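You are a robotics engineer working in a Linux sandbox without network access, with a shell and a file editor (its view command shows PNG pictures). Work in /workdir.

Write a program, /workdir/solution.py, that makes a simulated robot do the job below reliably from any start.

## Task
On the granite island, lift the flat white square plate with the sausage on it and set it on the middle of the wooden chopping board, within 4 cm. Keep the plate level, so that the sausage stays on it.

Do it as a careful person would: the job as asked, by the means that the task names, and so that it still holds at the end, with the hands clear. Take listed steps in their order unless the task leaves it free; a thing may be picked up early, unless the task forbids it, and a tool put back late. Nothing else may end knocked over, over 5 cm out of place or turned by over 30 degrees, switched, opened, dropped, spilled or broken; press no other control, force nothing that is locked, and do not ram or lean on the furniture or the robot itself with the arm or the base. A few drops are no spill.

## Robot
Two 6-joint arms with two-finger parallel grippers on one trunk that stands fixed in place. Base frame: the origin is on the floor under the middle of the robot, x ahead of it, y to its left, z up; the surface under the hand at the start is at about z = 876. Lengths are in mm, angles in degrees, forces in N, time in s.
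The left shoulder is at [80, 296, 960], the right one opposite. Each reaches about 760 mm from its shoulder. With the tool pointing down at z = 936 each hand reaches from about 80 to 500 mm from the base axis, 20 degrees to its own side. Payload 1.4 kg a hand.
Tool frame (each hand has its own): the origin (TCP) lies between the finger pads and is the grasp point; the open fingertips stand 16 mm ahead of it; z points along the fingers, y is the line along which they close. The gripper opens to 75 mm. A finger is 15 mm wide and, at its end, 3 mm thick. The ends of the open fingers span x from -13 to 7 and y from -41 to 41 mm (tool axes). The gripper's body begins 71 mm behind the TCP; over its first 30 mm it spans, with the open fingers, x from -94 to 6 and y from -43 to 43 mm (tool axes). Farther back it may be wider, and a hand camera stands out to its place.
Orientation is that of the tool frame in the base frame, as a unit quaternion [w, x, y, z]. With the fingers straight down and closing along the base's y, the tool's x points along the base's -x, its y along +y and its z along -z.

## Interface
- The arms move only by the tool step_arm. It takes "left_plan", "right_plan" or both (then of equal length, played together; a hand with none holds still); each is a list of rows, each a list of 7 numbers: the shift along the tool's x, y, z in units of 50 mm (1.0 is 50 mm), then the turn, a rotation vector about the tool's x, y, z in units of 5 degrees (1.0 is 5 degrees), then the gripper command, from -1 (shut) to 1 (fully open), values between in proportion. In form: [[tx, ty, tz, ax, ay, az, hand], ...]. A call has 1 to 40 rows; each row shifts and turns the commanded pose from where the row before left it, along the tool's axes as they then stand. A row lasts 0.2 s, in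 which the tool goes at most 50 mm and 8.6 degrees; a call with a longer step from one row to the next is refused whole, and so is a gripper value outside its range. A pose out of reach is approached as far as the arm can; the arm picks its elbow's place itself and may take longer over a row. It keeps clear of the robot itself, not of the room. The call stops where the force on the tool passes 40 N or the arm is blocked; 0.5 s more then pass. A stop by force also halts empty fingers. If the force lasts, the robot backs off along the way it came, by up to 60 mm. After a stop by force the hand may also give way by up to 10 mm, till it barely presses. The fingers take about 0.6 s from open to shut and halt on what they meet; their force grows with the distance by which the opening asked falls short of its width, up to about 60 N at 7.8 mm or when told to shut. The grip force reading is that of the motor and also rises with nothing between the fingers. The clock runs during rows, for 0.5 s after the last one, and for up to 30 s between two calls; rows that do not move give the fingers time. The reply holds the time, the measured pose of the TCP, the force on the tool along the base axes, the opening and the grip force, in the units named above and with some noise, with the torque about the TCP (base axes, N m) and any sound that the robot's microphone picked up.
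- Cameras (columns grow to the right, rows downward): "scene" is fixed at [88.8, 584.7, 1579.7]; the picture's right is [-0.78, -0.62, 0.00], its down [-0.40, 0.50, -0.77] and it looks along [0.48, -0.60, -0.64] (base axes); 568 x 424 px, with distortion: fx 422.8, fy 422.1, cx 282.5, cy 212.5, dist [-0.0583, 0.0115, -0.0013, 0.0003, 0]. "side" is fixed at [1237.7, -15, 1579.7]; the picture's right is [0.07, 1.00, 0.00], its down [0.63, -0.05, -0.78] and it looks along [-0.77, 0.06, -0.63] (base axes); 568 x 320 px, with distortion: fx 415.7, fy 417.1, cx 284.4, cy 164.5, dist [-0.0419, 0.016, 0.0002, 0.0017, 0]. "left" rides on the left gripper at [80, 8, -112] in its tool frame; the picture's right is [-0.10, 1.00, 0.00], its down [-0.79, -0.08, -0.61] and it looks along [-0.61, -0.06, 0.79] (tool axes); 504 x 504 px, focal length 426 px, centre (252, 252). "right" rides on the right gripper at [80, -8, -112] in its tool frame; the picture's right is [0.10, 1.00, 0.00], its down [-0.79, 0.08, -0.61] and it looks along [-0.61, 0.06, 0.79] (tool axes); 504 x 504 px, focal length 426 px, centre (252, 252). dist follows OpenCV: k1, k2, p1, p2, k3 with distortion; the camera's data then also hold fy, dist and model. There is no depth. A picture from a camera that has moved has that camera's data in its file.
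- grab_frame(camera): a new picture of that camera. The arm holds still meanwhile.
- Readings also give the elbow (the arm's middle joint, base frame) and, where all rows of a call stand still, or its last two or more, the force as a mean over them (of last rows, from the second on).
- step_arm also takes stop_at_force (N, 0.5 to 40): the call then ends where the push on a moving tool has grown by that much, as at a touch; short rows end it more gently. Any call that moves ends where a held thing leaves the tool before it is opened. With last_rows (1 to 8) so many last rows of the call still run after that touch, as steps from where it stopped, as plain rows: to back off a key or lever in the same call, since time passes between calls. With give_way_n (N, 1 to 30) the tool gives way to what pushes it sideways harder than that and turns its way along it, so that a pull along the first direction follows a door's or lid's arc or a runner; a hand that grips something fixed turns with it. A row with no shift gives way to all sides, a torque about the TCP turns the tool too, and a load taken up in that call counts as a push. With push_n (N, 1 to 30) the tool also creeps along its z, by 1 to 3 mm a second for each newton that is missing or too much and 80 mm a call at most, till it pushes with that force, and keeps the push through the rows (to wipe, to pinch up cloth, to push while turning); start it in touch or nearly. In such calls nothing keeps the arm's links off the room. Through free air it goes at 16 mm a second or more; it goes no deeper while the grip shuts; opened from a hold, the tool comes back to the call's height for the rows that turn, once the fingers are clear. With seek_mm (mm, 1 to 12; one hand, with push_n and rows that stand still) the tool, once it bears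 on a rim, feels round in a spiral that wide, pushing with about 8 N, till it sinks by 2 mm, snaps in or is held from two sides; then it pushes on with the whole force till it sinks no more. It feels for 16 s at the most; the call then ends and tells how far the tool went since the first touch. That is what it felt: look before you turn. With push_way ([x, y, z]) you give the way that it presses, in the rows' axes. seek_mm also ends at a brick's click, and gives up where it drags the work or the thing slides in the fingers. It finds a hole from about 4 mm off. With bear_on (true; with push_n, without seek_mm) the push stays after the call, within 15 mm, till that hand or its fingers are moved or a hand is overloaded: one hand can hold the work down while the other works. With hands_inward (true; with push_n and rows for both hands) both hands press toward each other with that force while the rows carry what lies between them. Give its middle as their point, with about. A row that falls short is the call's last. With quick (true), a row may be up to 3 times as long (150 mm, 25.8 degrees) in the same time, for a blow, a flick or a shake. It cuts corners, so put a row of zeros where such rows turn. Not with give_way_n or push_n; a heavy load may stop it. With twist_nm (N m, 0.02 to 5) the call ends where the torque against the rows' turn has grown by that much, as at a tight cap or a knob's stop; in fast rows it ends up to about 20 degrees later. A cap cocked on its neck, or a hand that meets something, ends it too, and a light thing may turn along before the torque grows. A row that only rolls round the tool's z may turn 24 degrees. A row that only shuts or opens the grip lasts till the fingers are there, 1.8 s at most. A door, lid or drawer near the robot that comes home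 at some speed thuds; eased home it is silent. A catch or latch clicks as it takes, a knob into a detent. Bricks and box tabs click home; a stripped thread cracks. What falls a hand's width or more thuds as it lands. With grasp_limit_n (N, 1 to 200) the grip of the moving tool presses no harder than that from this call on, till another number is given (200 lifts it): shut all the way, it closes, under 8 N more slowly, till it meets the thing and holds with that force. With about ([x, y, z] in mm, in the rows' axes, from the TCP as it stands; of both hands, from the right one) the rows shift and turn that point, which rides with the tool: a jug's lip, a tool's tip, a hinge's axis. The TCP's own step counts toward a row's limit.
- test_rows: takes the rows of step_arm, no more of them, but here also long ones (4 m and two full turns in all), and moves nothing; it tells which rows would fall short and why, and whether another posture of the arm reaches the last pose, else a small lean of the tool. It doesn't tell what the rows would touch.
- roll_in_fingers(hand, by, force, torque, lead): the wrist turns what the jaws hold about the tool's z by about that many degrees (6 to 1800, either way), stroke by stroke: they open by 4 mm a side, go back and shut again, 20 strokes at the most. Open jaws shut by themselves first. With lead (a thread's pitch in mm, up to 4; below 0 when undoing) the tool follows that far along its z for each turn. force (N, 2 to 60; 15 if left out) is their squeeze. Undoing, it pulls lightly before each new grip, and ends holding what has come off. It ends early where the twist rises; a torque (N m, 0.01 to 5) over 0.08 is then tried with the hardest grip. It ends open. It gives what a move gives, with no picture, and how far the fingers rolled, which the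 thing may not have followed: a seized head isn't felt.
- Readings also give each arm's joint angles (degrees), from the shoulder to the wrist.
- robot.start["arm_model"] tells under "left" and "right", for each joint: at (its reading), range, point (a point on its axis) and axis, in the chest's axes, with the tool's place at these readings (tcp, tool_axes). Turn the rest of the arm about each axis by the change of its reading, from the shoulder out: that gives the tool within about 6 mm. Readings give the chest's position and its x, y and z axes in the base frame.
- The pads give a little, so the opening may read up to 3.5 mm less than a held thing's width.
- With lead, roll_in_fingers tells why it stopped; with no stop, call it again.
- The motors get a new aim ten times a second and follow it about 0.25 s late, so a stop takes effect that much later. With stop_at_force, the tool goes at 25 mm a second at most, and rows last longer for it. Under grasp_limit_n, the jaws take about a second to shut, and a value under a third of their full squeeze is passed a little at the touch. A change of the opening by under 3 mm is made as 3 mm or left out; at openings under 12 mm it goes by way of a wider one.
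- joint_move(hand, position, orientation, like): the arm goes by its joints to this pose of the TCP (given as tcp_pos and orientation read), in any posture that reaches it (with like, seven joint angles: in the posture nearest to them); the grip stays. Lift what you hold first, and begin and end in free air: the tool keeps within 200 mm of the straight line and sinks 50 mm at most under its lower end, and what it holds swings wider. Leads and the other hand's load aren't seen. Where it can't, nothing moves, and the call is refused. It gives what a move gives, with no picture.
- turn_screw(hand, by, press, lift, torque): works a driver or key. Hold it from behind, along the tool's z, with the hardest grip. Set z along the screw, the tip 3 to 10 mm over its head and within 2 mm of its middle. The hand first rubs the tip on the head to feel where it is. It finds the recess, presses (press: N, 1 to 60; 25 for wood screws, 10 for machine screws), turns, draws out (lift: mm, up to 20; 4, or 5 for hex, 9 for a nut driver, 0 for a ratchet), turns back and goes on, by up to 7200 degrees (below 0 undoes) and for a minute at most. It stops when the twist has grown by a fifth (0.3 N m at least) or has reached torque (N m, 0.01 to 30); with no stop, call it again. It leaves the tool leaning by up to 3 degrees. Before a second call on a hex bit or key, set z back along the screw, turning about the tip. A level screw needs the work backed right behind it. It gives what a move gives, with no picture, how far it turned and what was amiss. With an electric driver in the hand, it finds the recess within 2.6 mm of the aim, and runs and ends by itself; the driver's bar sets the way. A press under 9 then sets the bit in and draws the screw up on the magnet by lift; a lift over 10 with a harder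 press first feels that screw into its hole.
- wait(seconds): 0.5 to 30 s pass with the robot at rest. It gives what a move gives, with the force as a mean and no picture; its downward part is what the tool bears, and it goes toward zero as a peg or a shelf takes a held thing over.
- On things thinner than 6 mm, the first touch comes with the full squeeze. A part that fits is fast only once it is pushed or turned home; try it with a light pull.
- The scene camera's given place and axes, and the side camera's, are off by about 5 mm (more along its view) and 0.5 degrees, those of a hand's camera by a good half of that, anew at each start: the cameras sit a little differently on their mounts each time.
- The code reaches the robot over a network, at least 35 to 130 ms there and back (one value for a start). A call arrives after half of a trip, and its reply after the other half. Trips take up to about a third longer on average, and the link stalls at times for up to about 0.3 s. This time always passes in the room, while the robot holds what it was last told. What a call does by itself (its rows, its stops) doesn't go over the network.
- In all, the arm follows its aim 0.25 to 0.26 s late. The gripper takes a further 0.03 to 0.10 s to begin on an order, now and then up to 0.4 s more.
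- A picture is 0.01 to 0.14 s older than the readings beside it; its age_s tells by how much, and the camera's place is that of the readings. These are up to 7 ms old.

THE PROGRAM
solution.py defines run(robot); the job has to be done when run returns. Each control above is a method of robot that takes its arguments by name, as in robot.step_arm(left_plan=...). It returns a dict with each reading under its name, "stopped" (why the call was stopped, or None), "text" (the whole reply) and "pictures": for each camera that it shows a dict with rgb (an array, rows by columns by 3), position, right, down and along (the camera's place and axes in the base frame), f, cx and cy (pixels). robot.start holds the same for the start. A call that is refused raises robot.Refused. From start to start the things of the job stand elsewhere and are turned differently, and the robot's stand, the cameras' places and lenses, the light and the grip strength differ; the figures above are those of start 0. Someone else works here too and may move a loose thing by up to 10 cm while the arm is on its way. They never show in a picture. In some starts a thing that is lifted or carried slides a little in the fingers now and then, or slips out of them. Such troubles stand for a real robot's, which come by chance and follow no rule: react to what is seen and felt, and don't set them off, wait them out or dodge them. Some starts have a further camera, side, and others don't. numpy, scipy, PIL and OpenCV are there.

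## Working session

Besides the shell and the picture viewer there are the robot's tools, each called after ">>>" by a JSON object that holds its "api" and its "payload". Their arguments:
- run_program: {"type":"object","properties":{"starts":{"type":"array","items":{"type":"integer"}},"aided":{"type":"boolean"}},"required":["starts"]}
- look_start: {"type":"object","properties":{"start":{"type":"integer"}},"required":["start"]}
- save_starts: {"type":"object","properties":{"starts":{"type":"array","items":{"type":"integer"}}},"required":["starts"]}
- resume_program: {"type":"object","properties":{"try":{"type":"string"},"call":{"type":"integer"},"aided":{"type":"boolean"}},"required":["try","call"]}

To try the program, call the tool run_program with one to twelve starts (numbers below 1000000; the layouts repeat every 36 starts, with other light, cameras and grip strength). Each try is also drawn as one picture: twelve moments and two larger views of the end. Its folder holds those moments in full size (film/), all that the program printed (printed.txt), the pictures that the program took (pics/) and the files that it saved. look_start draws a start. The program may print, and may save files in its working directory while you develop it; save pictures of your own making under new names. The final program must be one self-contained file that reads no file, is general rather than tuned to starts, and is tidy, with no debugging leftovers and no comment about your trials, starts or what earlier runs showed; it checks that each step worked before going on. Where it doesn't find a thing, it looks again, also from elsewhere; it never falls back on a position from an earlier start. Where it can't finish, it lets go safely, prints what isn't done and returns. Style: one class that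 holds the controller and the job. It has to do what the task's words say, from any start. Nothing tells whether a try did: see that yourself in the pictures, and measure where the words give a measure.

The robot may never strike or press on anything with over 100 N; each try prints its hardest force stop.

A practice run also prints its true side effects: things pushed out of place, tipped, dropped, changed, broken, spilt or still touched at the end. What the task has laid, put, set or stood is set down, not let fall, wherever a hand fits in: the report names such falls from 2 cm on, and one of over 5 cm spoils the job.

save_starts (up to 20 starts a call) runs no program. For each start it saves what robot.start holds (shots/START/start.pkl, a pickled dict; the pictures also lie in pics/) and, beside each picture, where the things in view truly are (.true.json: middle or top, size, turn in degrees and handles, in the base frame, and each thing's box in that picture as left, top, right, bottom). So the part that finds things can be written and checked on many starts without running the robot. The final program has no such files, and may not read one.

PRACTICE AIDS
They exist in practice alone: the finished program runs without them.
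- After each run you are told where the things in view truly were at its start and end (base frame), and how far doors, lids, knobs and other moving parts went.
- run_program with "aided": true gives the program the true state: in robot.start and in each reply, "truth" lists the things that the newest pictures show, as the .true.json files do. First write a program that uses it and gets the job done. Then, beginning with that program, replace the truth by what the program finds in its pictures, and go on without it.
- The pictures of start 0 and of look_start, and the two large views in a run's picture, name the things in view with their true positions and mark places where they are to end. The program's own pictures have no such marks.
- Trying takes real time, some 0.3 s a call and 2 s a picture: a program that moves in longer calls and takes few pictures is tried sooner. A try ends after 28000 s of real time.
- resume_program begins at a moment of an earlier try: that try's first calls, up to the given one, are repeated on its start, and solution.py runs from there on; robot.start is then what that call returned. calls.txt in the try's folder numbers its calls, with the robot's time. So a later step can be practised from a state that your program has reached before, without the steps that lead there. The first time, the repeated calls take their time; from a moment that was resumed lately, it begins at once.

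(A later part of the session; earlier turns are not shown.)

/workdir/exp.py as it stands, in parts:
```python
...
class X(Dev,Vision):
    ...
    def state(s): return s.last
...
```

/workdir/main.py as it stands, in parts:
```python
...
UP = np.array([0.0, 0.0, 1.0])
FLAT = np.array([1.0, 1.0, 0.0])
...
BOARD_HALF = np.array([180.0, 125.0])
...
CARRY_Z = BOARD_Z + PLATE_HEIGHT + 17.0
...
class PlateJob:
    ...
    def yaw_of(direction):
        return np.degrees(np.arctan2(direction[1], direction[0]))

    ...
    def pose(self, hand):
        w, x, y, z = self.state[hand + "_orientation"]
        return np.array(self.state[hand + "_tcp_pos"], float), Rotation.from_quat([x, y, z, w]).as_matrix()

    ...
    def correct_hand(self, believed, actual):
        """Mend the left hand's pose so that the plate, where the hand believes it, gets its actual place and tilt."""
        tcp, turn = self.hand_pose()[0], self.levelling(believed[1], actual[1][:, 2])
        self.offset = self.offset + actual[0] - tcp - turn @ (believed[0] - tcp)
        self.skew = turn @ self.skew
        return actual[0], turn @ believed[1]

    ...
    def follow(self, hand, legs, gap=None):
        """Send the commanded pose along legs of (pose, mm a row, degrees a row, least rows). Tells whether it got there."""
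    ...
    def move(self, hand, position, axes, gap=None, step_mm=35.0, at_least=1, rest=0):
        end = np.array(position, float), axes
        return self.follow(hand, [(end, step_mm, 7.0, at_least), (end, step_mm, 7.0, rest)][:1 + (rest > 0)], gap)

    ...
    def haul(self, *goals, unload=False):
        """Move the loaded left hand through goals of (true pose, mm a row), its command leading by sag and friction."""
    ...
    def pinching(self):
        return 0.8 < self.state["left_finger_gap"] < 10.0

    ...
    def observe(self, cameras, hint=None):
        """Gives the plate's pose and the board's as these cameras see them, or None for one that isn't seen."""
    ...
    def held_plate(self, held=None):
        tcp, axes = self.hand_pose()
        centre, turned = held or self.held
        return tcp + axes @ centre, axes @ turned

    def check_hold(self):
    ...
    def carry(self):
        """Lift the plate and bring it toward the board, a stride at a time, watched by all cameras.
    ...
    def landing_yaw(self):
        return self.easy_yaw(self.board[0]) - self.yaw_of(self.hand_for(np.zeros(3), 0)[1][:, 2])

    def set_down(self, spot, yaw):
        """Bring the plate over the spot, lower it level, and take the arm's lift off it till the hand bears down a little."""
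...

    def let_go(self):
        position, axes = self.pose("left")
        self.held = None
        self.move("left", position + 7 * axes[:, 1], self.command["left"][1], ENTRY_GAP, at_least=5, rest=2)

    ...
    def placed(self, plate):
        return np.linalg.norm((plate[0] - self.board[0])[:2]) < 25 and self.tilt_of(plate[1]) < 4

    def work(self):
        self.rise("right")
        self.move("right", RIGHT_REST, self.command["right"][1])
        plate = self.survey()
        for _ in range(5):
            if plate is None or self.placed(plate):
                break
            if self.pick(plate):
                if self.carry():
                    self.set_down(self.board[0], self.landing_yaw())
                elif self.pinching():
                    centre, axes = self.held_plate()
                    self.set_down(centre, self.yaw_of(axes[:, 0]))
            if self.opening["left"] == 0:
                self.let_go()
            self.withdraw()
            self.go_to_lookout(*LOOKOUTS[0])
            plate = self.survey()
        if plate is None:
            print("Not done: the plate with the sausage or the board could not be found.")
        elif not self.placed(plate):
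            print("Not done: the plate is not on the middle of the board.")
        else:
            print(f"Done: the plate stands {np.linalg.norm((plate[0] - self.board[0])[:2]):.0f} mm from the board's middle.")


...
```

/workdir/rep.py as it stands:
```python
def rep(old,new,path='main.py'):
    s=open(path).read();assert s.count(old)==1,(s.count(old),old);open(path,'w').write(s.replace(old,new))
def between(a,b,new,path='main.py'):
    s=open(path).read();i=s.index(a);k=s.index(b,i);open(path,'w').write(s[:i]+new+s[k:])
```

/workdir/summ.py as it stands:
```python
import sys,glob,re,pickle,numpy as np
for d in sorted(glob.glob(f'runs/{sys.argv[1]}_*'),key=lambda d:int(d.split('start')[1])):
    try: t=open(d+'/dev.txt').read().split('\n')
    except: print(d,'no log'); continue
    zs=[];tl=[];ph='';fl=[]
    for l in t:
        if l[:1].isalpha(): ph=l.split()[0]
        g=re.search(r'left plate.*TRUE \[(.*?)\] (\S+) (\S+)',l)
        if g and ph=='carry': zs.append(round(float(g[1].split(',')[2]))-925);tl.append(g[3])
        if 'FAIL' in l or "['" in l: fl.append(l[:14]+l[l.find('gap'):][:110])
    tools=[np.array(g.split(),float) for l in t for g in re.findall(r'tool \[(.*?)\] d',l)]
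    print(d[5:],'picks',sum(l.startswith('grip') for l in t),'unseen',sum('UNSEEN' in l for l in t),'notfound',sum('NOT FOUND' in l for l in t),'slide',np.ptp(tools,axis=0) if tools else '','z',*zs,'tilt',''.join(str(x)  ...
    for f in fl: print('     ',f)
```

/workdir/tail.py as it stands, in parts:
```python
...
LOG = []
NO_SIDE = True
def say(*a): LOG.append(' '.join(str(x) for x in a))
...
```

```bash
cd /workdir && cp main.py main_v4.py && cat > ed.py <<'EOF'
from rep import rep, between
between('    def follow(self, hand, legs', '    def move(self, hand', '''    def follow(self, hand, legs, gap=None):
        """Send the commanded pose along legs of (pose, mm a row, degrees a row, least rows). Tells whether it got there."""
        rows, gap = [], self.opening[hand] if gap is None else gap
        for end, *pace in legs:
            rows += self.rows(self.command[hand], end, (self.opening[hand], gap), *pace)
            self.command[hand], self.opening[hand] = end, gap
        for first in range(0, len(rows), 40):
            try:
                self.state = self.robot.step_arm(**{hand + "_plan": rows[first:first + 40]})
                halted = self.state["stopped"] or "out of reach" in self.state["text"]
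            except self.robot.Refused:
                halted = True
            if halted:
                self.command[hand] = self.pose(hand)
                return False
        return True

''')
rep("self.trim += 0.8 * self.change", "self.trim += 0.6 * self.change")
between('            stops += not self.haul(', '    def landing_yaw', '''            stops += not self.haul((self.hand_for([*spot[:2], min(CARRY_Z, centre[2] + 28)], yaw), 14 if lifted else 6))
            if not self.watch():
                return False
        return False

''')
rep('''    def hand_for(self, centre, yaw):''', '''    def watch(self):
        """Check the hold, and bring the held plate's place and the board's up to date. Tells whether the plate is held."""
        if not self.check_hold():
            return False
        believed = self.held_plate()
        plate = self.observe(self.mounts, believed)[0]
        if plate is not None and np.linalg.norm(plate[0] - believed[0]) < 80:
            self.correct_hand(believed, plate)
        return True

    def hand_for(self, centre, yaw):''')
rep('''            if press > 3:
                break
            self.move("left", aim - (7 - press) * UP, axes, step_mm=4)
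''', '''            if press > 3:
                break
            self.move("left", aim - (7 - press) * UP, axes, step_mm=4)
''')
EOF
python ed.py; grep -n "believed\[0\]\[2\] > BOARD_Z" main_v4.py; grep -n "BOARD_Z + 10" main_v3.py main_v2.py
```

```text
571:            if believed[0][2] > BOARD_Z + 10:
main_v3.py:551:            if believed[0][2] > BOARD_Z + 10:
main_v2.py:523:            if believed[0][2] > BOARD_Z + 10:
```

```bash
cd /workdir && cat > ed.py <<'EOF'
from rep import rep, between
rep('''            if press > 3:
                break
''', '''            if press > 3 or not self.pinching():
                break
''')
rep('''    def let_go(self):''', '''    def deliver(self):
        """Carry the held plate till it stands on the board's middle. Failing that, stand it where it is."""
        for _ in range(3):
            if not self.carry():
                break
            self.set_down(self.board[0], self.landing_yaw())
            if not self.watch() or self.placed(self.held_plate()):
                return
        if self.pinching():
            centre, axes = self.held_plate()
            self.set_down(centre, self.yaw_of(axes[:, 0]))

    def let_go(self):''')
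between('''                if self.carry():
                    self.set_down(self.board[0]''', '''            if self.opening["left"] == 0:''', '''                self.deliver()
''')
rep("NO_SIDE = True", "NO_SIDE = False", 'tail.py')
EOF
python ed.py; sed -n '/    def work/,$p' main.py; cat main.py tail.py > solution.py; python -c "import solution"
```

```text
    def work(self):
        self.rise("right")
        self.move("right", RIGHT_REST, self.command["right"][1])
        plate = self.survey()
        for _ in range(5):
            if plate is None or self.placed(plate):
                break
            if self.pick(plate):
                self.deliver()
            if self.opening["left"] == 0:
                self.let_go()
            self.withdraw()
            self.go_to_lookout(*LOOKOUTS[0])
            plate = self.survey()
        if plate is None:
            print("Not done: the plate with the sausage or the board could not be found.")
        elif not self.placed(plate):
            print("Not done: the plate is not on the middle of the board.")
        else:
            print(f"Done: the plate stands {np.linalg.norm((plate[0] - self.board[0])[:2]):.0f} mm from the board's middle.")


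def run(robot):
    PlateJob(robot).work()
```

>>> {"api": "run_program", "payload": {"starts": [100,101,102,103,104,105,106,107,108,109,110,111]}}

```text
start 100: the program ran to its end; ended at 54 s after 54 calls; force stops 0; side effects: none; picture: runs/025_start100/film.png
truly, at the start (base frame, mm): square plate middle [528.0, -37.0, 925.0], turned 90.0 degrees; board top [683.0, 341.0, 936.0], turned 5.0 degrees; onion middle [453.0, -224.0, 947.0], turned 109.0 degrees; onion middle [517.0, -280.0, 952.0], turned 89.0 degrees; spice dish middle [217.0, 510.0, 930.0], turned 90.0 degrees; square bowl middle [525.0, -431.0, 945.0], turned 84.0 degrees; bay leaf middle [242.0, 537.0, 935.0], turned 48.0 degrees; smoked sausage middle [526.0, -38.0, 934.0]; tomato middle [607.0, -198.0, 948.0]; bay leaf middle [206.0, 545.0, 936.0], turned 108.0 degrees; tomato middle [675.0, -310.0, 947.0]; utensil crock middle [340.0, 620.0, 994.0], turned 90.0 degrees; vegetable cupboard drawer middle [595.0, -17.0, 758.0], slid to 0.0 (shut 0.0, open 370.0); wooden board middle [683.0, 341.0, 925.0], turned 5.0 degrees
truly, at the end (base frame, mm): square plate middle [680.0, 347.0, 947.0], turned 99.0 degrees; board top [683.0, 341.0, 936.0], turned 5.0 degrees; onion middle [453.0, -224.0, 947.0], turned 109.0 degrees; square bowl middle [525.0, -431.0, 945.0], turned 84.0 degrees; onion middle [517.0, -280.0, 952.0], turned 89.0 degrees; spice dish middle [217.0, 510.0, 930.0], turned 90.0 degrees; bay leaf middle [242.0, 537.0, 935.0], turned 48.0 degrees; bay leaf middle [206.0, 545.0, 936.0], turned 108.0 degrees; smoked sausage middle [678.0, 346.0, 956.0]; wooden board middle [683.0, 341.0, 925.0], turned 5.0 degrees; tomato middle [607.0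, -198.0, 948.0]; utensil crock middle [340.0, 620.0, 994.0], turned 90.0 degrees; vegetable cupboard drawer middle [595.0, -17.0, 758.0], slid to 0.0 (shut 0.0, open 370.0); tomato middle [675.0, -310.0, 947.0]
truly, parts that move: vegetable cupboard drawer slides from 0 (shut) to 370 (open) mm: 0 at the start, 0 to 0 on the way, 0 at the end
Done: the plate stands 6 mm from the board's middle.

start 101: the program ran to its end; ended at 45 s after 48 calls; force stops 0; side effects: none; picture: runs/025_start101/film.png
truly, at the start (base frame, mm): square plate middle [528.0, 13.0, 925.0], turned 90.0 degrees; board top [550.0, 360.0, 936.0], turned -130.0 degrees; spice dish middle [217.0, 560.0, 930.0], turned 90.0 degrees; bay leaf middle [242.0, 587.0, 935.0], turned 48.0 degrees; bay leaf middle [206.0, 595.0, 936.0], turned 108.0 degrees; onion middle [453.0, -174.0, 947.0], turned 109.0 degrees; onion middle [517.0, -230.0, 952.0], turned 89.0 degrees; utensil crock middle [340.0, 670.0, 994.0], turned 90.0 degrees; square bowl middle [525.0, -381.0, 945.0], turned 84.0 degrees; tomato middle [607.0, -148.0, 948.0]; wooden board middle [550.0, 360.0, 925.0], turned -130.0 degrees; smoked sausage middle [526.0, 12.0, 934.0]; tomato middle [675.0, -260.0, 947.0]; ladle middle [540.0, -605.0, 958.0], turned -178.0 degrees; vegetable cupboard drawer middle [595.0, 33.0, 758.0], slid to 0.0 (shut 0.0, open 370.0)
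truly, at the end (base frame, mm): square plate middle [551.0, 365.0, 947.0], turned 102.0 degrees; board top [550.0, 360.0, 936.0], turned -130.0 degrees; smoked sausage middle [549.0, 363.0, 956.0]; square bowl middle [525.0, -381.0, 945.0], turned 84.0 degrees; wooden board middle [550.0, 360.0, 925.0], turned -130.0 degrees; ladle middle [540.0, -605.0, 958.0], turned -178.0 degrees; onion middle [453.0, -174.0, 947.0], turned 109.0 degrees; onion middle [517.0, -230.0, 952.0], turned 89.0 degrees; olive oil bottle middle [270.0, -750.0, 1058.0], turned 100.0 degrees; spice dish middle [217.0, 560.0, 930.0], turned 90.0 degrees; bay leaf middle [242.0, 587.0, 935.0], turned 48.0 degrees; vegetable cupboard drawer middle [595.0, 33.0, 758.0], slid to 0.0 (shut 0.0, open 370.0); bay leaf middle [206.0, 595.0, 936.0], turned 108.0 degrees; tomato middle [607.0, -148.0, 948.0]
truly, parts that move: vegetable cupboard drawer slides from 0 (shut) to 370 (open) mm: 0 at the start, 0 to 0 on the way, 0 at the end
Done: the plate stands 5 mm from the board's middle.

start 102: the program ran to its end; ended at 52 s after 55 calls; force stops 0; side effects: none; picture: runs/025_start102/film.png
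truly, at the start (base frame, mm): square plate middle [528.0, -37.0, 925.0], turned 90.0 degrees; board top [707.0, 371.0, 936.0], turned 11.0 degrees; onion middle [453.0, -224.0, 947.0], turned 109.0 degrees; onion middle [517.0, -280.0, 952.0], turned 89.0 degrees; spice dish middle [217.0, 510.0, 930.0], turned 90.0 degrees; square bowl middle [525.0, -431.0, 945.0], turned 84.0 degrees; bay leaf middle [242.0, 537.0, 935.0], turned 48.0 degrees; smoked sausage middle [526.0, -38.0, 934.0]; tomato middle [607.0, -198.0, 948.0]; bay leaf middle [206.0, 545.0, 936.0], turned 108.0 degrees; tomato middle [675.0, -310.0, 947.0]; utensil crock middle [340.0, 620.0, 994.0], turned 90.0 degrees; vegetable cupboard drawer middle [595.0, -17.0, 758.0], slid to 0.0 (shut 0.0, open 370.0); wooden board middle [707.0, 371.0, 925.0], turned 11.0 degrees; ladle middle [540.0, -655.0, 958.0], turned -178.0 degrees
truly, at the end (base frame, mm): square plate middle [713.0, 368.0, 947.0], turned 100.0 degrees; board top [707.0, 371.0, 936.0], turned 11.0 degrees; onion middle [453.0, -224.0, 947.0], turned 109.0 degrees; square bowl middle [525.0, -431.0, 945.0], turned 84.0 degrees; onion middle [517.0, -280.0, 952.0], turned 89.0 degrees; ladle middle [540.0, -655.0, 958.0], turned -178.0 degrees; spice dish middle [217.0, 510.0, 930.0], turned 90.0 degrees; bay leaf middle [242.0, 537.0, 935.0], turned 48.0 degrees; bay leaf middle [206.0, 545.0, 936.0], turned 108.0 degrees; olive oil bottle middle [270.0, -800.0, 1058.0], turned 100.0 degrees; tomato middle [607.0, -198.0, 948.0]; smoked sausage middle [711.0, 366.0, 956.0]; utensil crock middle [340.0, 620.0, 994.0], turned 90.0 degrees; wooden board middle [707.0, 371.0, 925.0], turned 11.0 degrees; vegetable cupboard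 drawer middle [595.0, -17.0, 758.0], slid to 0.0 (shut 0.0, open 370.0); tomato middle [675.0, -310.0, 947.0]
truly, parts that move: vegetable cupboard drawer slides from 0 (shut) to 370 (open) mm: 0 at the start, 0 to 0 on the way, 0 at the end
Done: the plate stands 6 mm from the board's middle.

start 103: the program ran to its end; ended at 50 s after 48 calls; force stops 0; side effects: none; picture: runs/025_start103/film.png
truly, at the start (base frame, mm): square plate middle [628.0, -137.0, 925.0], turned 90.0 degrees; board top [684.0, 207.0, 936.0], turned -107.0 degrees; onion middle [553.0, -324.0, 947.0], turned 109.0 degrees; spice dish middle [317.0, 410.0, 930.0], turned 90.0 degrees; bay leaf middle [342.0, 437.0, 935.0], turned 48.0 degrees; bay leaf middle [306.0, 445.0, 936.0], turned 108.0 degrees; onion middle [617.0, -380.0, 952.0], turned 89.0 degrees; smoked sausage middle [626.0, -138.0, 934.0]; tomato middle [707.0, -298.0, 948.0]; utensil crock middle [440.0, 520.0, 994.0], turned 90.0 degrees; square bowl middle [625.0, -531.0, 945.0], turned 84.0 degrees; vegetable cupboard drawer middle [695.0, -117.0, 758.0], slid to 0.0 (shut 0.0, open 370.0); wooden board middle [684.0, 207.0, 925.0], turned -107.0 degrees; tomato middle [775.0, -410.0, 947.0]
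truly, at the end (base frame, mm): square plate middle [684.0, 210.0, 947.0], turned 98.0 degrees; board top [684.0, 207.0, 936.0], turned -107.0 degrees; spice dish middle [317.0, 410.0, 930.0], turned 90.0 degrees; bay leaf middle [342.0, 437.0, 935.0], turned 48.0 degrees; bay leaf middle [306.0, 445.0, 936.0], turned 108.0 degrees; onion middle [553.0, -324.0, 947.0], turned 109.0 degrees; utensil crock middle [440.0, 520.0, 994.0], turned 90.0 degrees; smoked sausage middle [682.0, 209.0, 956.0]; wooden board middle [684.0, 207.0, 925.0], turned -107.0 degrees; onion middle [617.0, -380.0, 952.0], turned 89.0 degrees; square bowl middle [625.0, -531.0, 945.0], turned 84.0 degrees
truly, parts that move: vegetable cupboard drawer slides from 0 (shut) to 370 (open) mm: 0 at the start, 0 to 0 on the way, 0 at the end
Done: the plate stands 5 mm from the board's middle.

start 104: the program ran to its end; ended at 54 s after 58 calls; force stops 0; side effects: none; picture: runs/025_start104/film.png
truly, at the start (base frame, mm): square plate middle [528.0, -37.0, 925.0], turned 90.0 degrees; board top [765.0, 385.0, 936.0], turned 92.0 degrees; onion middle [453.0, -224.0, 947.0], turned 109.0 degrees; onion middle [517.0, -280.0, 952.0], turned 89.0 degrees; spice dish middle [217.0, 510.0, 930.0], turned 90.0 degrees; square bowl middle [525.0, -431.0, 945.0], turned 84.0 degrees; bay leaf middle [242.0, 537.0, 935.0], turned 48.0 degrees; smoked sausage middle [526.0, -38.0, 934.0]; tomato middle [607.0, -198.0, 948.0]; bay leaf middle [206.0, 545.0, 936.0], turned 108.0 degrees; tomato middle [675.0, -310.0, 947.0]; utensil crock middle [340.0, 620.0, 994.0], turned 90.0 degrees; vegetable cupboard drawer middle [595.0, -17.0, 758.0], slid to 0.0 (shut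 0.0, open 370.0); ladle middle [540.0, -655.0, 958.0], turned -178.0 degrees
truly, at the end (base frame, mm): square plate middle [764.0, 392.0, 947.0], turned 101.0 degrees; board top [765.0, 385.0, 936.0], turned 92.0 degrees; onion middle [453.0, -224.0, 947.0], turned 109.0 degrees; square bowl middle [525.0, -431.0, 945.0], turned 84.0 degrees; onion middle [517.0, -280.0, 952.0], turned 89.0 degrees; ladle middle [540.0, -655.0, 958.0], turned -178.0 degrees; spice dish middle [217.0, 510.0, 930.0], turned 90.0 degrees; bay leaf middle [242.0, 537.0, 935.0], turned 48.0 degrees; bay leaf middle [206.0, 545.0, 936.0], turned 108.0 degrees; olive oil bottle middle [270.0, -800.0, 1058.0], turned 100.0 degrees; tomato middle [607.0, -198.0, 948.0]; utensil crock middle [340.0, 620.0, 994.0], turned 90.0 degrees; tomato middle [675.0, -310.0, 947.0]; vegetable cupboard drawer middle [595.0, -17.0, 758.0], slid to 0.0 (shut 0.0, open 370.0); lid middle [270.0, -800.0, 1195.0], turned 100.0 degrees
truly, parts that move: vegetable cupboard drawer slides from 0 (shut) to 370 (open) mm: 0 at the start, 0 to 0 on the way, 0 at the end
Done: the plate stands 10 mm from the board's middle.

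start 105: the program ran to its end; ended at 53 s after 50 calls; force stops 0; side effects: none; picture: runs/025_start105/film.png
truly, at the start (base frame, mm): square plate middle [528.0, -37.0, 925.0], turned 90.0 degrees; board top [695.0, 325.0, 936.0], turned -67.0 degrees; onion middle [453.0, -224.0, 947.0], turned 109.0 degrees; onion middle [517.0, -280.0, 952.0], turned 89.0 degrees; spice dish middle [217.0, 510.0, 930.0], turned 90.0 degrees; square bowl middle [525.0, -431.0, 945.0], turned 84.0 degrees; bay leaf middle [242.0, 537.0, 935.0], turned 48.0 degrees; smoked sausage middle [526.0, -38.0, 934.0]; bay leaf middle [206.0, 545.0, 936.0], turned 108.0 degrees; tomato middle [607.0, -198.0, 948.0]; utensil crock middle [340.0, 620.0, 994.0], turned 90.0 degrees; tomato middle [675.0, -310.0, 947.0]; vegetable cupboard drawer middle [595.0, -17.0, 758.0], slid to 0.0 (shut 0.0, open 370.0); wooden board middle [695.0, 325.0, 925.0], turned -67.0 degrees; ladle middle [540.0, -655.0, 958.0], turned -178.0 degrees
truly, at the end (base frame, mm): square plate middle [699.0, 323.0, 947.0], turned 95.0 degrees; board top [695.0, 325.0, 936.0], turned -67.0 degrees; onion middle [453.0, -224.0, 947.0], turned 109.0 degrees; square bowl middle [525.0, -431.0, 945.0], turned 84.0 degrees; onion middle [517.0, -280.0, 952.0], turned 89.0 degrees; ladle middle [540.0, -655.0, 958.0], turned -178.0 degrees; spice dish middle [217.0, 510.0, 930.0], turned 90.0 degrees; bay leaf middle [242.0, 537.0, 935.0], turned 48.0 degrees; bay leaf middle [206.0, 545.0, 936.0], turned 108.0 degrees; smoked sausage middle [697.0, 322.0, 956.0]; wooden board middle [695.0, 325.0, 925.0], turned -67.0 degrees; olive oil bottle middle [270.0, -800.0, 1058.0],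 turned 100.0 degrees; tomato middle [607.0, -198.0, 948.0]; utensil crock middle [340.0, 620.0, 994.0], turned 90.0 degrees; vegetable cupboard drawer middle [595.0, -17.0, 758.0], slid to 0.0 (shut 0.0, open 370.0); tomato middle [675.0, -310.0, 947.0]
truly, parts that move: vegetable cupboard drawer slides from 0 (shut) to 370 (open) mm: 0 at the start, 0 to 0 on the way, 0 at the end
Done: the plate stands 3 mm from the board's middle.

start 106: the program ran to its end; ended at 52 s after 51 calls; force stops 0; side effects: none; picture: runs/025_start106/film.png
truly, at the start (base frame, mm): square plate middle [528.0, -37.0, 925.0], turned 90.0 degrees; board top [686.0, 287.0, 936.0], turned 163.0 degrees; onion middle [453.0, -224.0, 947.0], turned 109.0 degrees; onion middle [517.0, -280.0, 952.0], turned 89.0 degrees; spice dish middle [217.0, 510.0, 930.0], turned 90.0 degrees; square bowl middle [525.0, -431.0, 945.0], turned 84.0 degrees; smoked sausage middle [526.0, -38.0, 934.0]; bay leaf middle [206.0, 545.0, 936.0], turned 108.0 degrees; tomato middle [607.0, -198.0, 948.0]; tomato middle [675.0, -310.0, 947.0]; utensil crock middle [340.0, 620.0, 994.0], turned 90.0 degrees; wooden board middle [686.0, 287.0, 925.0], turned 163.0 degrees; vegetable cupboard drawer middle [595.0, -17.0, 758.0], slid to 0.0 (shut 0.0, open 370.0); ladle middle [540.0, -655.0, 958.0], turned -178.0 degrees
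truly, at the end (base frame, mm): square plate middle [696.0, 290.0, 947.0], turned 96.0 degrees; board top [686.0, 287.0, 936.0], turned 163.0 degrees; onion middle [453.0, -224.0, 947.0], turned 109.0 degrees; square bowl middle [525.0, -431.0, 945.0], turned 84.0 degrees; onion middle [517.0, -280.0, 952.0], turned 89.0 degrees; ladle middle [540.0, -655.0, 958.0], turned -178.0 degrees; spice dish middle [217.0, 510.0, 930.0], turned 90.0 degrees; bay leaf middle [206.0, 545.0, 936.0], turned 108.0 degrees; wooden board middle [686.0, 287.0, 925.0], turned 163.0 degrees; smoked sausage middle [694.0, 289.0, 956.0]; olive oil bottle middle [270.0, -800.0, 1058.0], turned 100.0 degrees; tomato middle [607.0, -198.0, 948.0]; utensil crock middle [340.0, 620.0, 994.0], turned 90.0 degrees; tomato middle [675.0, -310.0, 947.0]; vegetable cupboard drawer middle [595.0, -17.0, 758.0], slid to 0.0 (shut 0.0, open 370.0)
truly, parts that move: vegetable cupboard drawer slides from 0 (shut) to 370 (open) mm: 0 at the start, 0 to 0 on the way, 0 at the end
Done: the plate stands 8 mm from the board's middle.

start 107: the program ran to its end; ended at 50 s after 50 calls; force stops 0; side effects: none; picture: runs/025_start107/film.png
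truly, at the start (base frame, mm): square plate middle [528.0, -87.0, 925.0], turned 90.0 degrees; board top [700.0, 262.0, 936.0], turned 17.0 degrees; bay leaf middle [242.0, 487.0, 935.0], turned 48.0 degrees; spice dish middle [217.0, 460.0, 930.0], turned 90.0 degrees; bay leaf middle [206.0, 495.0, 936.0], turned 108.0 degrees; utensil crock middle [340.0, 570.0, 994.0], turned 90.0 degrees; onion middle [453.0, -274.0, 947.0], turned 109.0 degrees; onion middle [517.0, -330.0, 952.0], turned 89.0 degrees; square bowl middle [525.0, -481.0, 945.0], turned 84.0 degrees; smoked sausage middle [526.0, -88.0, 934.0]; tomato middle [607.0, -248.0, 948.0]; tomato middle [675.0, -360.0, 947.0]; vegetable cupboard drawer middle [595.0, -67.0, 758.0], slid to 0.0 (shut 0.0, open 370.0); wooden spoon middle [440.0, 810.0, 922.0], turned 94.0 degrees; ladle middle [540.0, -705.0, 958.0], turned -178.0 degrees
truly, at the end (base frame, mm): square plate middle [705.0, 262.0, 947.0], turned 92.0 degrees; board top [700.0, 262.0, 936.0], turned 17.0 degrees; onion middle [453.0, -274.0, 947.0], turned 109.0 degrees; onion middle [517.0, -330.0, 952.0], turned 89.0 degrees; square bowl middle [525.0, -481.0, 945.0], turned 84.0 degrees; spice dish middle [217.0, 460.0, 930.0], turned 90.0 degrees; bay leaf middle [242.0, 487.0, 935.0], turned 48.0 degrees; bay leaf middle [206.0, 495.0, 936.0], turned 108.0 degrees; utensil crock middle [340.0, 570.0, 994.0], turned 90.0 degrees; ladle middle [540.0, -705.0, 958.0], turned -178.0 degrees; smoked sausage middle [703.0, 261.0, 956.0]; tomato middle [608.0, -248.0, 948.0]; wooden board middle [700.0, 262.0, 925.0], turned 17.0 degrees; tomato middle [675.0, -360.0, 947.0]
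truly, parts that move: vegetable cupboard drawer slides from 0 (shut) to 370 (open) mm: 0 at the start, 0 to 0 on the way, 0 at the end
Done: the plate stands 6 mm from the board's middle.

start 108: the program ran to its end; ended at 45 s after 46 calls; force stops 0; side effects: none; picture: runs/025_start108/film.png
truly, at the start (base frame, mm): square plate middle [628.0, -137.0, 925.0], turned 90.0 degrees; board top [644.0, 209.0, 936.0], turned 80.0 degrees; onion middle [553.0, -324.0, 947.0], turned 109.0 degrees; spice dish middle [317.0, 410.0, 930.0], turned 90.0 degrees; bay leaf middle [342.0, 437.0, 935.0], turned 48.0 degrees; bay leaf middle [306.0, 445.0, 936.0], turned 108.0 degrees; onion middle [617.0, -380.0, 952.0], turned 89.0 degrees; smoked sausage middle [626.0, -138.0, 934.0]; tomato middle [707.0, -298.0, 948.0]; utensil crock middle [440.0, 520.0, 994.0], turned 90.0 degrees; square bowl middle [625.0, -531.0, 945.0], turned 84.0 degrees; wooden board middle [644.0, 209.0, 925.0], turned 80.0 degrees; vegetable cupboard drawer middle [695.0, -117.0, 758.0], slid to 0.0 (shut 0.0, open 370.0); tomato middle [775.0, -410.0, 947.0]
truly, at the end (base frame, mm): square plate middle [647.0, 215.0, 947.0], turned 95.0 degrees; board top [644.0, 209.0, 936.0], turned 80.0 degrees; spice dish middle [317.0, 410.0, 930.0], turned 90.0 degrees; bay leaf middle [342.0, 437.0, 935.0], turned 48.0 degrees; bay leaf middle [306.0, 445.0, 936.0], turned 108.0 degrees; onion middle [553.0, -324.0, 947.0], turned 109.0 degrees; smoked sausage middle [644.0, 214.0, 956.0]; wooden board middle [644.0, 209.0, 925.0], turned 80.0 degrees; utensil crock middle [440.0, 520.0, 994.0], turned 90.0 degrees; onion middle [617.0, -380.0, 952.0],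 turned 89.0 degrees; square bowl middle [625.0, -531.0, 945.0], turned 84.0 degrees
truly, parts that move: vegetable cupboard drawer slides from 0 (shut) to 370 (open) mm: 0 at the start, 0 to 0 on the way, 0 at the end
Done: the plate stands 7 mm from the board's middle.

start 109: the program ran to its end; ended at 48 s after 47 calls; force stops 0; side effects: none; picture: runs/025_start109/film.png
truly, at the start (base frame, mm): square plate middle [528.0, 13.0, 925.0], turned 90.0 degrees; board top [590.0, 365.0, 936.0], turned 126.0 degrees; onion middle [453.0, -174.0, 947.0], turned 109.0 degrees; onion middle [517.0, -230.0, 952.0], turned 89.0 degrees; square bowl middle [525.0, -381.0, 945.0], turned 84.0 degrees; spice dish middle [217.0, 560.0, 930.0], turned 90.0 degrees; bay leaf middle [242.0, 587.0, 935.0], turned 48.0 degrees; wooden board middle [590.0, 365.0, 925.0], turned 126.0 degrees; bay leaf middle [206.0, 595.0, 936.0], turned 108.0 degrees; tomato middle [607.0, -148.0, 948.0]; smoked sausage middle [526.0, 12.0, 934.0]; utensil crock middle [340.0, 670.0, 994.0], turned 90.0 degrees; tomato middle [675.0, -260.0, 947.0]; ladle middle [540.0, -605.0, 958.0], turned -178.0 degrees; vegetable cupboard drawer middle [595.0, 33.0, 758.0], slid to 0.0 (shut 0.0, open 370.0)
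truly, at the end (base frame, mm): square plate middle [591.0, 370.0, 947.0], turned 102.0 degrees; board top [590.0, 365.0, 936.0], turned 126.0 degrees; square bowl middle [525.0, -381.0, 945.0], turned 84.0 degrees; ladle middle [540.0, -605.0, 958.0], turned -178.0 degrees; onion middle [453.0, -174.0, 947.0], turned 109.0 degrees; onion middle [517.0, -230.0, 952.0], turned 89.0 degrees; smoked sausage middle [589.0, 369.0, 956.0]; wooden board middle [590.0, 365.0, 925.0], turned 126.0 degrees; olive oil bottle middle [270.0, -750.0, 1058.0], turned 100.0 degrees; spice dish middle [217.0, 560.0, 930.0], turned 90.0 degrees; lid middle [270.0, -750.0, 1195.0], turned 100.0 degrees; bay leaf middle [242.0, 587.0, 935.0], turned 48.0 degrees; vegetable cupboard drawer middle [595.0, 33.0, 758.0], slid to 0.0 (shut 0.0, open 370.0); bay leaf middle [206.0, 595.0, 936.0], turned 108.0 degrees; tomato middle [607.0, -148.0, 948.0]
truly, parts that move: vegetable cupboard drawer slides from 0 (shut) to 370 (open) mm: 0 at the start, 0 to 0 on the way, 0 at the end
Done: the plate stands 8 mm from the board's middle.

start 110: the program ran to its end; ended at 50 s after 46 calls; force stops 0; side effects: none; picture: runs/025_start110/film.png
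truly, at the start (base frame, mm): square plate middle [528.0, -37.0, 925.0], turned 90.0 degrees; board top [608.0, 313.0, 936.0], turned 9.0 degrees; onion middle [453.0, -224.0, 947.0], turned 109.0 degrees; onion middle [517.0, -280.0, 952.0], turned 89.0 degrees; spice dish middle [217.0, 510.0, 930.0], turned 90.0 degrees; square bowl middle [525.0, -431.0, 945.0], turned 84.0 degrees; bay leaf middle [242.0, 537.0, 935.0], turned 48.0 degrees; smoked sausage middle [526.0, -38.0, 934.0]; tomato middle [607.0, -198.0, 948.0]; wooden board middle [608.0, 313.0, 925.0], turned 9.0 degrees; bay leaf middle [206.0, 545.0, 936.0], turned 108.0 degrees; tomato middle [675.0, -310.0, 947.0]; utensil crock middle [340.0, 620.0, 994.0], turned 90.0 degrees; vegetable cupboard drawer middle [595.0, -17.0, 758.0], slid to 0.0 (shut 0.0, open 370.0); ladle middle [540.0, -655.0, 958.0], turned -178.0 degrees
truly, at the end (base frame, mm): square plate middle [611.0, 313.0, 947.0], turned 96.0 degrees; board top [608.0, 313.0, 936.0], turned 9.0 degrees; onion middle [453.0, -224.0, 947.0], turned 109.0 degrees; square bowl middle [525.0, -431.0, 945.0], turned 84.0 degrees; onion middle [517.0, -280.0, 952.0], turned 89.0 degrees; smoked sausage middle [609.0, 312.0, 956.0]; wooden board middle [608.0, 313.0, 925.0], turned 9.0 degrees; spice dish middle [217.0, 510.0, 930.0], turned 90.0 degrees; ladle middle [540.0, -655.0, 958.0], turned -178.0 degrees; bay leaf middle [242.0, 537.0, 935.0], turned 48.0 degrees; bay leaf middle [206.0, 545.0, 936.0], turned 108.0 degrees; olive oil bottle middle [270.0, -800.0, 1058.0], turned 100.0 degrees; tomato middle [607.0, -198.0, 948.0]; utensil crock middle [340.0, 620.0, 994.0], turned 90.0 degrees; vegetable cupboard drawer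 middle [595.0, -17.0, 758.0], slid to 0.0 (shut 0.0, open 370.0); tomato middle [675.0, -310.0, 947.0]
truly, parts that move: vegetable cupboard drawer slides from 0 (shut) to 370 (open) mm: 0 at the start, 0 to 0 on the way, 0 at the end
Done: the plate stands 1 mm from the board's middle.

start 111: the program ran to its end; ended at 48 s after 49 calls; force stops 0; side effects: none; picture: runs/025_start111/film.png
truly, at the start (base frame, mm): square plate middle [528.0, -87.0, 925.0], turned 90.0 degrees; board top [687.0, 278.0, 936.0], turned 36.0 degrees; bay leaf middle [242.0, 487.0, 935.0], turned 48.0 degrees; bay leaf middle [206.0, 495.0, 936.0], turned 108.0 degrees; spice dish middle [217.0, 460.0, 930.0], turned 90.0 degrees; utensil crock middle [340.0, 570.0, 994.0], turned 90.0 degrees; onion middle [453.0, -274.0, 947.0], turned 109.0 degrees; onion middle [517.0, -330.0, 952.0], turned 89.0 degrees; square bowl middle [525.0, -481.0, 945.0], turned 84.0 degrees; smoked sausage middle [526.0, -88.0, 934.0]; tomato middle [607.0, -248.0, 948.0]; tomato middle [675.0, -360.0, 947.0]; vegetable cupboard drawer middle [595.0, -67.0, 758.0], slid to 0.0 (shut 0.0, open 370.0); wooden spoon middle [440.0, 810.0, 922.0], turned 94.0 degrees; ladle middle [540.0, -705.0, 958.0], turned -178.0 degrees
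truly, at the end (base frame, mm): square plate middle [700.0, 279.0, 947.0], turned 91.0 degrees; board top [687.0, 278.0, 936.0], turned 36.0 degrees; onion middle [453.0, -274.0, 947.0], turned 109.0 degrees; onion middle [517.0, -330.0, 952.0], turned 89.0 degrees; square bowl middle [525.0, -481.0, 945.0], turned 84.0 degrees; spice dish middle [217.0, 460.0, 930.0], turned 90.0 degrees; bay leaf middle [242.0, 487.0, 935.0], turned 48.0 degrees; bay leaf middle [206.0, 495.0, 936.0], turned 108.0 degrees; ladle middle [540.0, -705.0, 958.0], turned -178.0 degrees; utensil crock middle [340.0, 570.0, 994.0], turned 90.0 degrees; wooden board middle [687.0, 278.0, 925.0], turned 36.0 degrees; tomato middle [607.0, -248.0, 948.0]; smoked sausage middle [698.0, 278.0, 956.0]; tomato middle [675.0, -360.0, 947.0]
truly, parts that move: vegetable cupboard drawer slides from 0 (shut) to 370 (open) mm: 0 at the start, 0 to 0 on the way, 0 at the end
Done: the plate stands 12 mm from the board's middle.
```

```bash
cd /workdir && python summ.py 025
```

```text
025_start100 picks 1 unseen 0 notfound 0 slide [1. 2. 0.] z tilt 
025_start101 picks 1 unseen 0 notfound 0 slide [1. 2. 1.] z tilt 
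025_start102 picks 1 unseen 0 notfound 1 slide [1. 2. 1.] z tilt 
025_start103 picks 1 unseen 0 notfound 0 slide [2. 1. 1.] z tilt 
025_start104 picks 1 unseen 0 notfound 0 slide [1. 1. 1.] z tilt 
025_start105 picks 1 unseen 0 notfound 0 slide [2. 1. 1.] z tilt 
025_start106 picks 1 unseen 0 notfound 0 slide [5. 2. 3.] z tilt 
025_start107 picks 1 unseen 0 notfound 0 slide [3. 1. 1.] z tilt 
025_start108 picks 1 unseen 0 notfound 0 slide [1. 1. 1.] z tilt 
025_start109 picks 1 unseen 0 notfound 0 slide [3. 0. 1.] z tilt 
025_start110 picks 1 unseen 0 notfound 0 slide [2. 2. 2.] z tilt 
025_start111 picks 1 unseen 0 notfound 0 slide [1. 2. 2.] z tilt 
```

View /workdir/runs/025_start104/film.png

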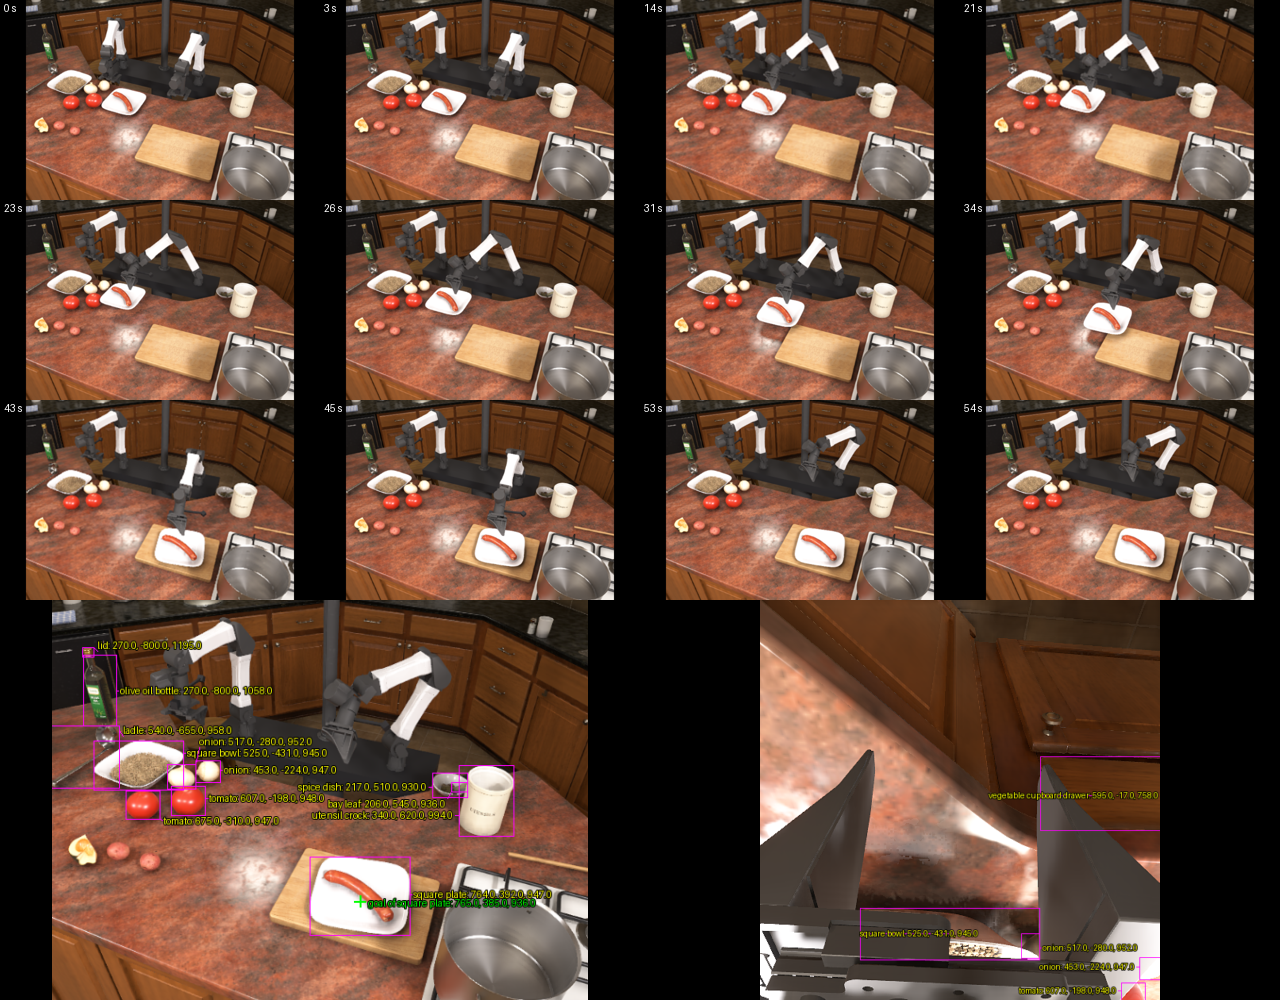

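```bash
cd /workdir && grep -E "^(carry|set_down|deliver)|tool.*d\[" runs/025_start106/dev.txt | cut -c1-170; grep -B3 -A2 "NOT FOUND" runs/025_start102/dev.txt | cut -c1-170; tail -n 22 runs/025_start111/dev.txt | cut -c1-170; cat exp_base.py
```

```text
   #6 left plate [544. -39. 938.] [ 0.6  0.7 -2.5] s0.28 a0.85  tool [ 4. 49. 82.] d[ 0.6  0.7 -0.9]
carry l t23.3 [445. -46. 960.] lag [ -7.  -2. -49.] trim0 oz0 [ 4.  7. -3.] Fz -5.6 gap 2.7 53.2  
   #7 left plate [548. -39. 967.] [ 0.8  1.2 -0.6] s0.28 a0.83  tool [ 8. 49. 84.] d[-0.   1.3  2.1]
carry l t25.7 [439. -42. 971.] lag [ -3.   1. -44.] trim-1 oz-4 [ 4.  6. -2.] Fz -5.5 gap 2.7 52.4  
   #10 left plate [545. -41. 975.] [-0.7  0.  -2.6] s0.27 a0.81  tool [ 7. 48. 84.] d[-0.1  1.5  1.9]
carry l t28.5 [462.  10. 972.] lag [ -9.   1. -44.] trim-1 oz-5 [ 5.  7. -2.] Fz -6.7 gap 2.7 52.7  
   #13 left plate [568.  15. 975.] [-0.6  0.2 -1.4] s0.27 a0.81  tool [ 8. 48. 83.] d[-0.1  1.5  2. ]
carry l t31.4 [488.  61. 972.] lag [ -9.  -0. -46.] trim-1 oz-5 [ 4.  8. -2.] Fz -5.1 gap 2.7 52.4  
   #16 left plate [592.  66. 975.] [-0.1  0.1  0.1] s0.28 a0.83  tool [ 8. 48. 83.] d[-0.   1.4  2.2]
carry l t34.2 [515. 116. 972.] lag [-10.  -0. -50.] trim-1 oz-5 [ 4.  9. -1.] Fz -5.5 gap 2.7 52.7  
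   #19 left plate [618. 123. 975.] [-0.4  0.   1.5] s0.26 a0.77  tool [ 8. 48. 83.] d[0.  1.5 2. ]
set_down l t41.6 [591. 274. 956.] lag [ 1. -0.  1.] trim-1 oz-5 [ 1. -0. -0.] Fz 0.0 gap 2.7 53.1  
set_down l t42.7 [591. 274. 956.] lag [ 1. -0.  7.] trim-1 oz-5 [ 1. -0. -0.] Fz 2.6 gap 2.7 53.2  
   #22 left plate [695. 288. 958.] [0.6 0.7 5.9] s0.27 a0.83  tool [ 9. 47. 85.] d[0.1 2.5 2.7]
   #26 scene plate [711. 365. 954.] [ 0.2 -0.2 10.4] s0.88 a1.00  
   #26 scene board [707. 367. 933.] [-0.   0.2 10.8] s0.59 a1.00  
   #27 side plate [713. 362. 957.] [ 0.  -0.5  9.9] s0.72 a0.88  
   #27 side board NOT FOUND
let_go l t45.8 [618. 352. 965.] lag [ 2. -0.  4.] trim-1 oz-9 [ 0. -1. -0.] Fz -0.7 gap 32.0 0.0  
withdraw l t47.6 [573. 335. 965.] lag [ 4.  1. -0.] trim-1 oz-9 [-0. -0. -0.] Fz -0.8 gap 32.0 0.1  
   #18 side board [701. 270. 939.] [ 0.   0.  35.7] s0.51 a0.98  
carry l t30.7 [534. 120. 958.] lag [-11.   2. -53.] trim-0 oz8 [ 4.  9. -1.] Fz -3.5 gap 2.9 54.0  
   #19 left plate [634. 104. 974.] [-0.1  0.1  1.1] s0.27 a0.81  tool [-1. 46. 80.] d[0.1 1.  0.5]
   #20 scene plate [634. 107. 975.] [ 0.1 -0.2  0.9] s0.88 a1.00  
   #20 scene board [705. 271. 936.] [-0.   0.  35.6] s0.72 a1.00  
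   #21 side plate [634. 105. 976.] [ 0.5 -0.2  1. ] s0.86 a1.00  
   #21 side board [704. 272. 938.] [-0.  -0.  35.7] s0.39 a1.00  
set_down l t38.1 [604. 284. 939.] lag [ 0.  0. -2.] trim0 oz9 [-1.  0.  0.] Fz 1.6 gap 2.9 54.2  
set_down l t39.3 [604. 284. 938.] lag [0. 0. 6.] trim1 oz9 [-1. -0.  0.] Fz 3.9 gap 2.9 54.3  
   #22 left plate [705. 272. 954.] [-1.   0.8  2.3] s0.28 a0.87  tool [-1. 45. 81.] d[-0.3  1.9  0.6]
   #23 scene plate [713. 274. 954.] [-0.4 -1.   1.1] s0.89 a1.00  
   #23 scene board [705. 271. 936.] [-0.  -0.  35.6] s0.69 a1.00  
   #24 side plate [714. 272. 957.] [-0.1 -0.7  1.1] s0.76 a1.00  
   #24 side board [701. 269. 937.] [ 0.   0.  35.7] s0.34 a1.00  
let_go l t42.3 [608. 283. 946.] lag [ 1. -1.  2.] trim1 oz8 [-0. -1.  0.] Fz -1.8 gap 31.7 0.0  
withdraw l t44.1 [561. 280. 947.] lag [ 4.  0. -2.] trim1 oz8 [ 0.  0. -0.] Fz -1.5 gap 31.7 0.1  
withdraw l t45.5 [ 538.  278. 1028.] lag [ 1. -0. -7.] trim1 oz8 [ 0.  0. -0.] Fz -3.1 gap 31.7 0.2  
go_to_lookout l t47.5 [ 333.  199. 1027.] lag [ 3. -1. -3.] trim1 oz8 [-0. -0. -1.] Fz 0.4 gap 31.7 0.1  
   #25 scene plate [713. 274. 953.] [-0.4  0.1  0.7] s1.00 a1.00  
   #25 scene board [704. 271. 936.] [ 0.   0.  35.5] s0.84 a1.00  
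   #26 side plate [714. 271. 955.] [-0.3  0.4  0.9] s0.88 a1.00  
   #26 side board [701. 269. 938.] [ 0.   0.  35.7] s0.51 a1.00  
import numpy as np
from scipy.spatial.transform import Rotation as Rot
np.set_printoptions(precision=1, suppress=True, linewidth=200)
class X:
    def __init__(s, robot, lag, rlag):
        s.r = robot; s.st = robot.start
        p, R = s.pose(); s.c = p - np.array(lag, float); s.C = Rot.from_rotvec(-np.radians(rlag)).as_matrix() @ R
    def pose(s):
        w, x, y, z = s.st['left_orientation']; return np.array(s.st['left_tcp_pos'], float), Rot.from_quat([x, y, z, w]).as_matrix()
    def go(s, *segs, **k):
        rows = []
        for d, w, n in segs:
            for i in range(n):
                rows.append([*(np.array(d) / n @ s.C / 50), *(np.array(w) / n @ s.C / 5), -1])
                s.c = s.c + np.array(d) / n; s.C = Rot.from_rotvec(np.radians(w) / n).as_matrix() @ s.C
        s.st = s.r.step_arm(left_plan=np.array(rows).tolist(), **k); p, R = s.pose()
        t = [x for x in s.st.get('truth') or [] if x['name'] == 'square plate']
        print(p.round(), (p - s.c).round(), np.degrees(Rot.from_matrix(R @ s.C.T).as_rotvec()), np.array(s.st['left_ft_force']), (t[0]['centre'][2], t[0].get('tilt')) if t else '', 'BLOCK' if s.st['stopped'] else '')
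        return not s.st['stopped']
Z = (0, 0, 0)
```

```bash
cd /workdir && cat > tail_wrong.py <<'EOF'

import os
class Dist(Dev):
    first = True
    def deliver(s):
        if not s.first: return super().deliver()
        s.first = False
        rng = np.random.default_rng(int.from_bytes(os.urandom(4), 'little'))
        s.carry()
        c, a = s.held_plate()
        way = (s.board[0] - c) * FLAT; way /= np.linalg.norm(way)
        edge = 1 / max(abs(way @ s.board[1])[:2] / BOARD_HALF)
        over = rng.uniform(*OVER); dy = rng.uniform(-25, 25)
        spot = s.board[0] - (edge + over) * way
        print(f'wrong spot {spot.round()} {over:.0f} beyond edge, yaw {dy:.0f}')
        s.set_down(spot, s.yaw_of(a[:, 0]) + dy)
OVER = (-10, 90)
Dev = Dist
EOF
cat main.py tail.py tail_wrong.py > solution.py; python -c "import solution"
```

```text
(no output)
```

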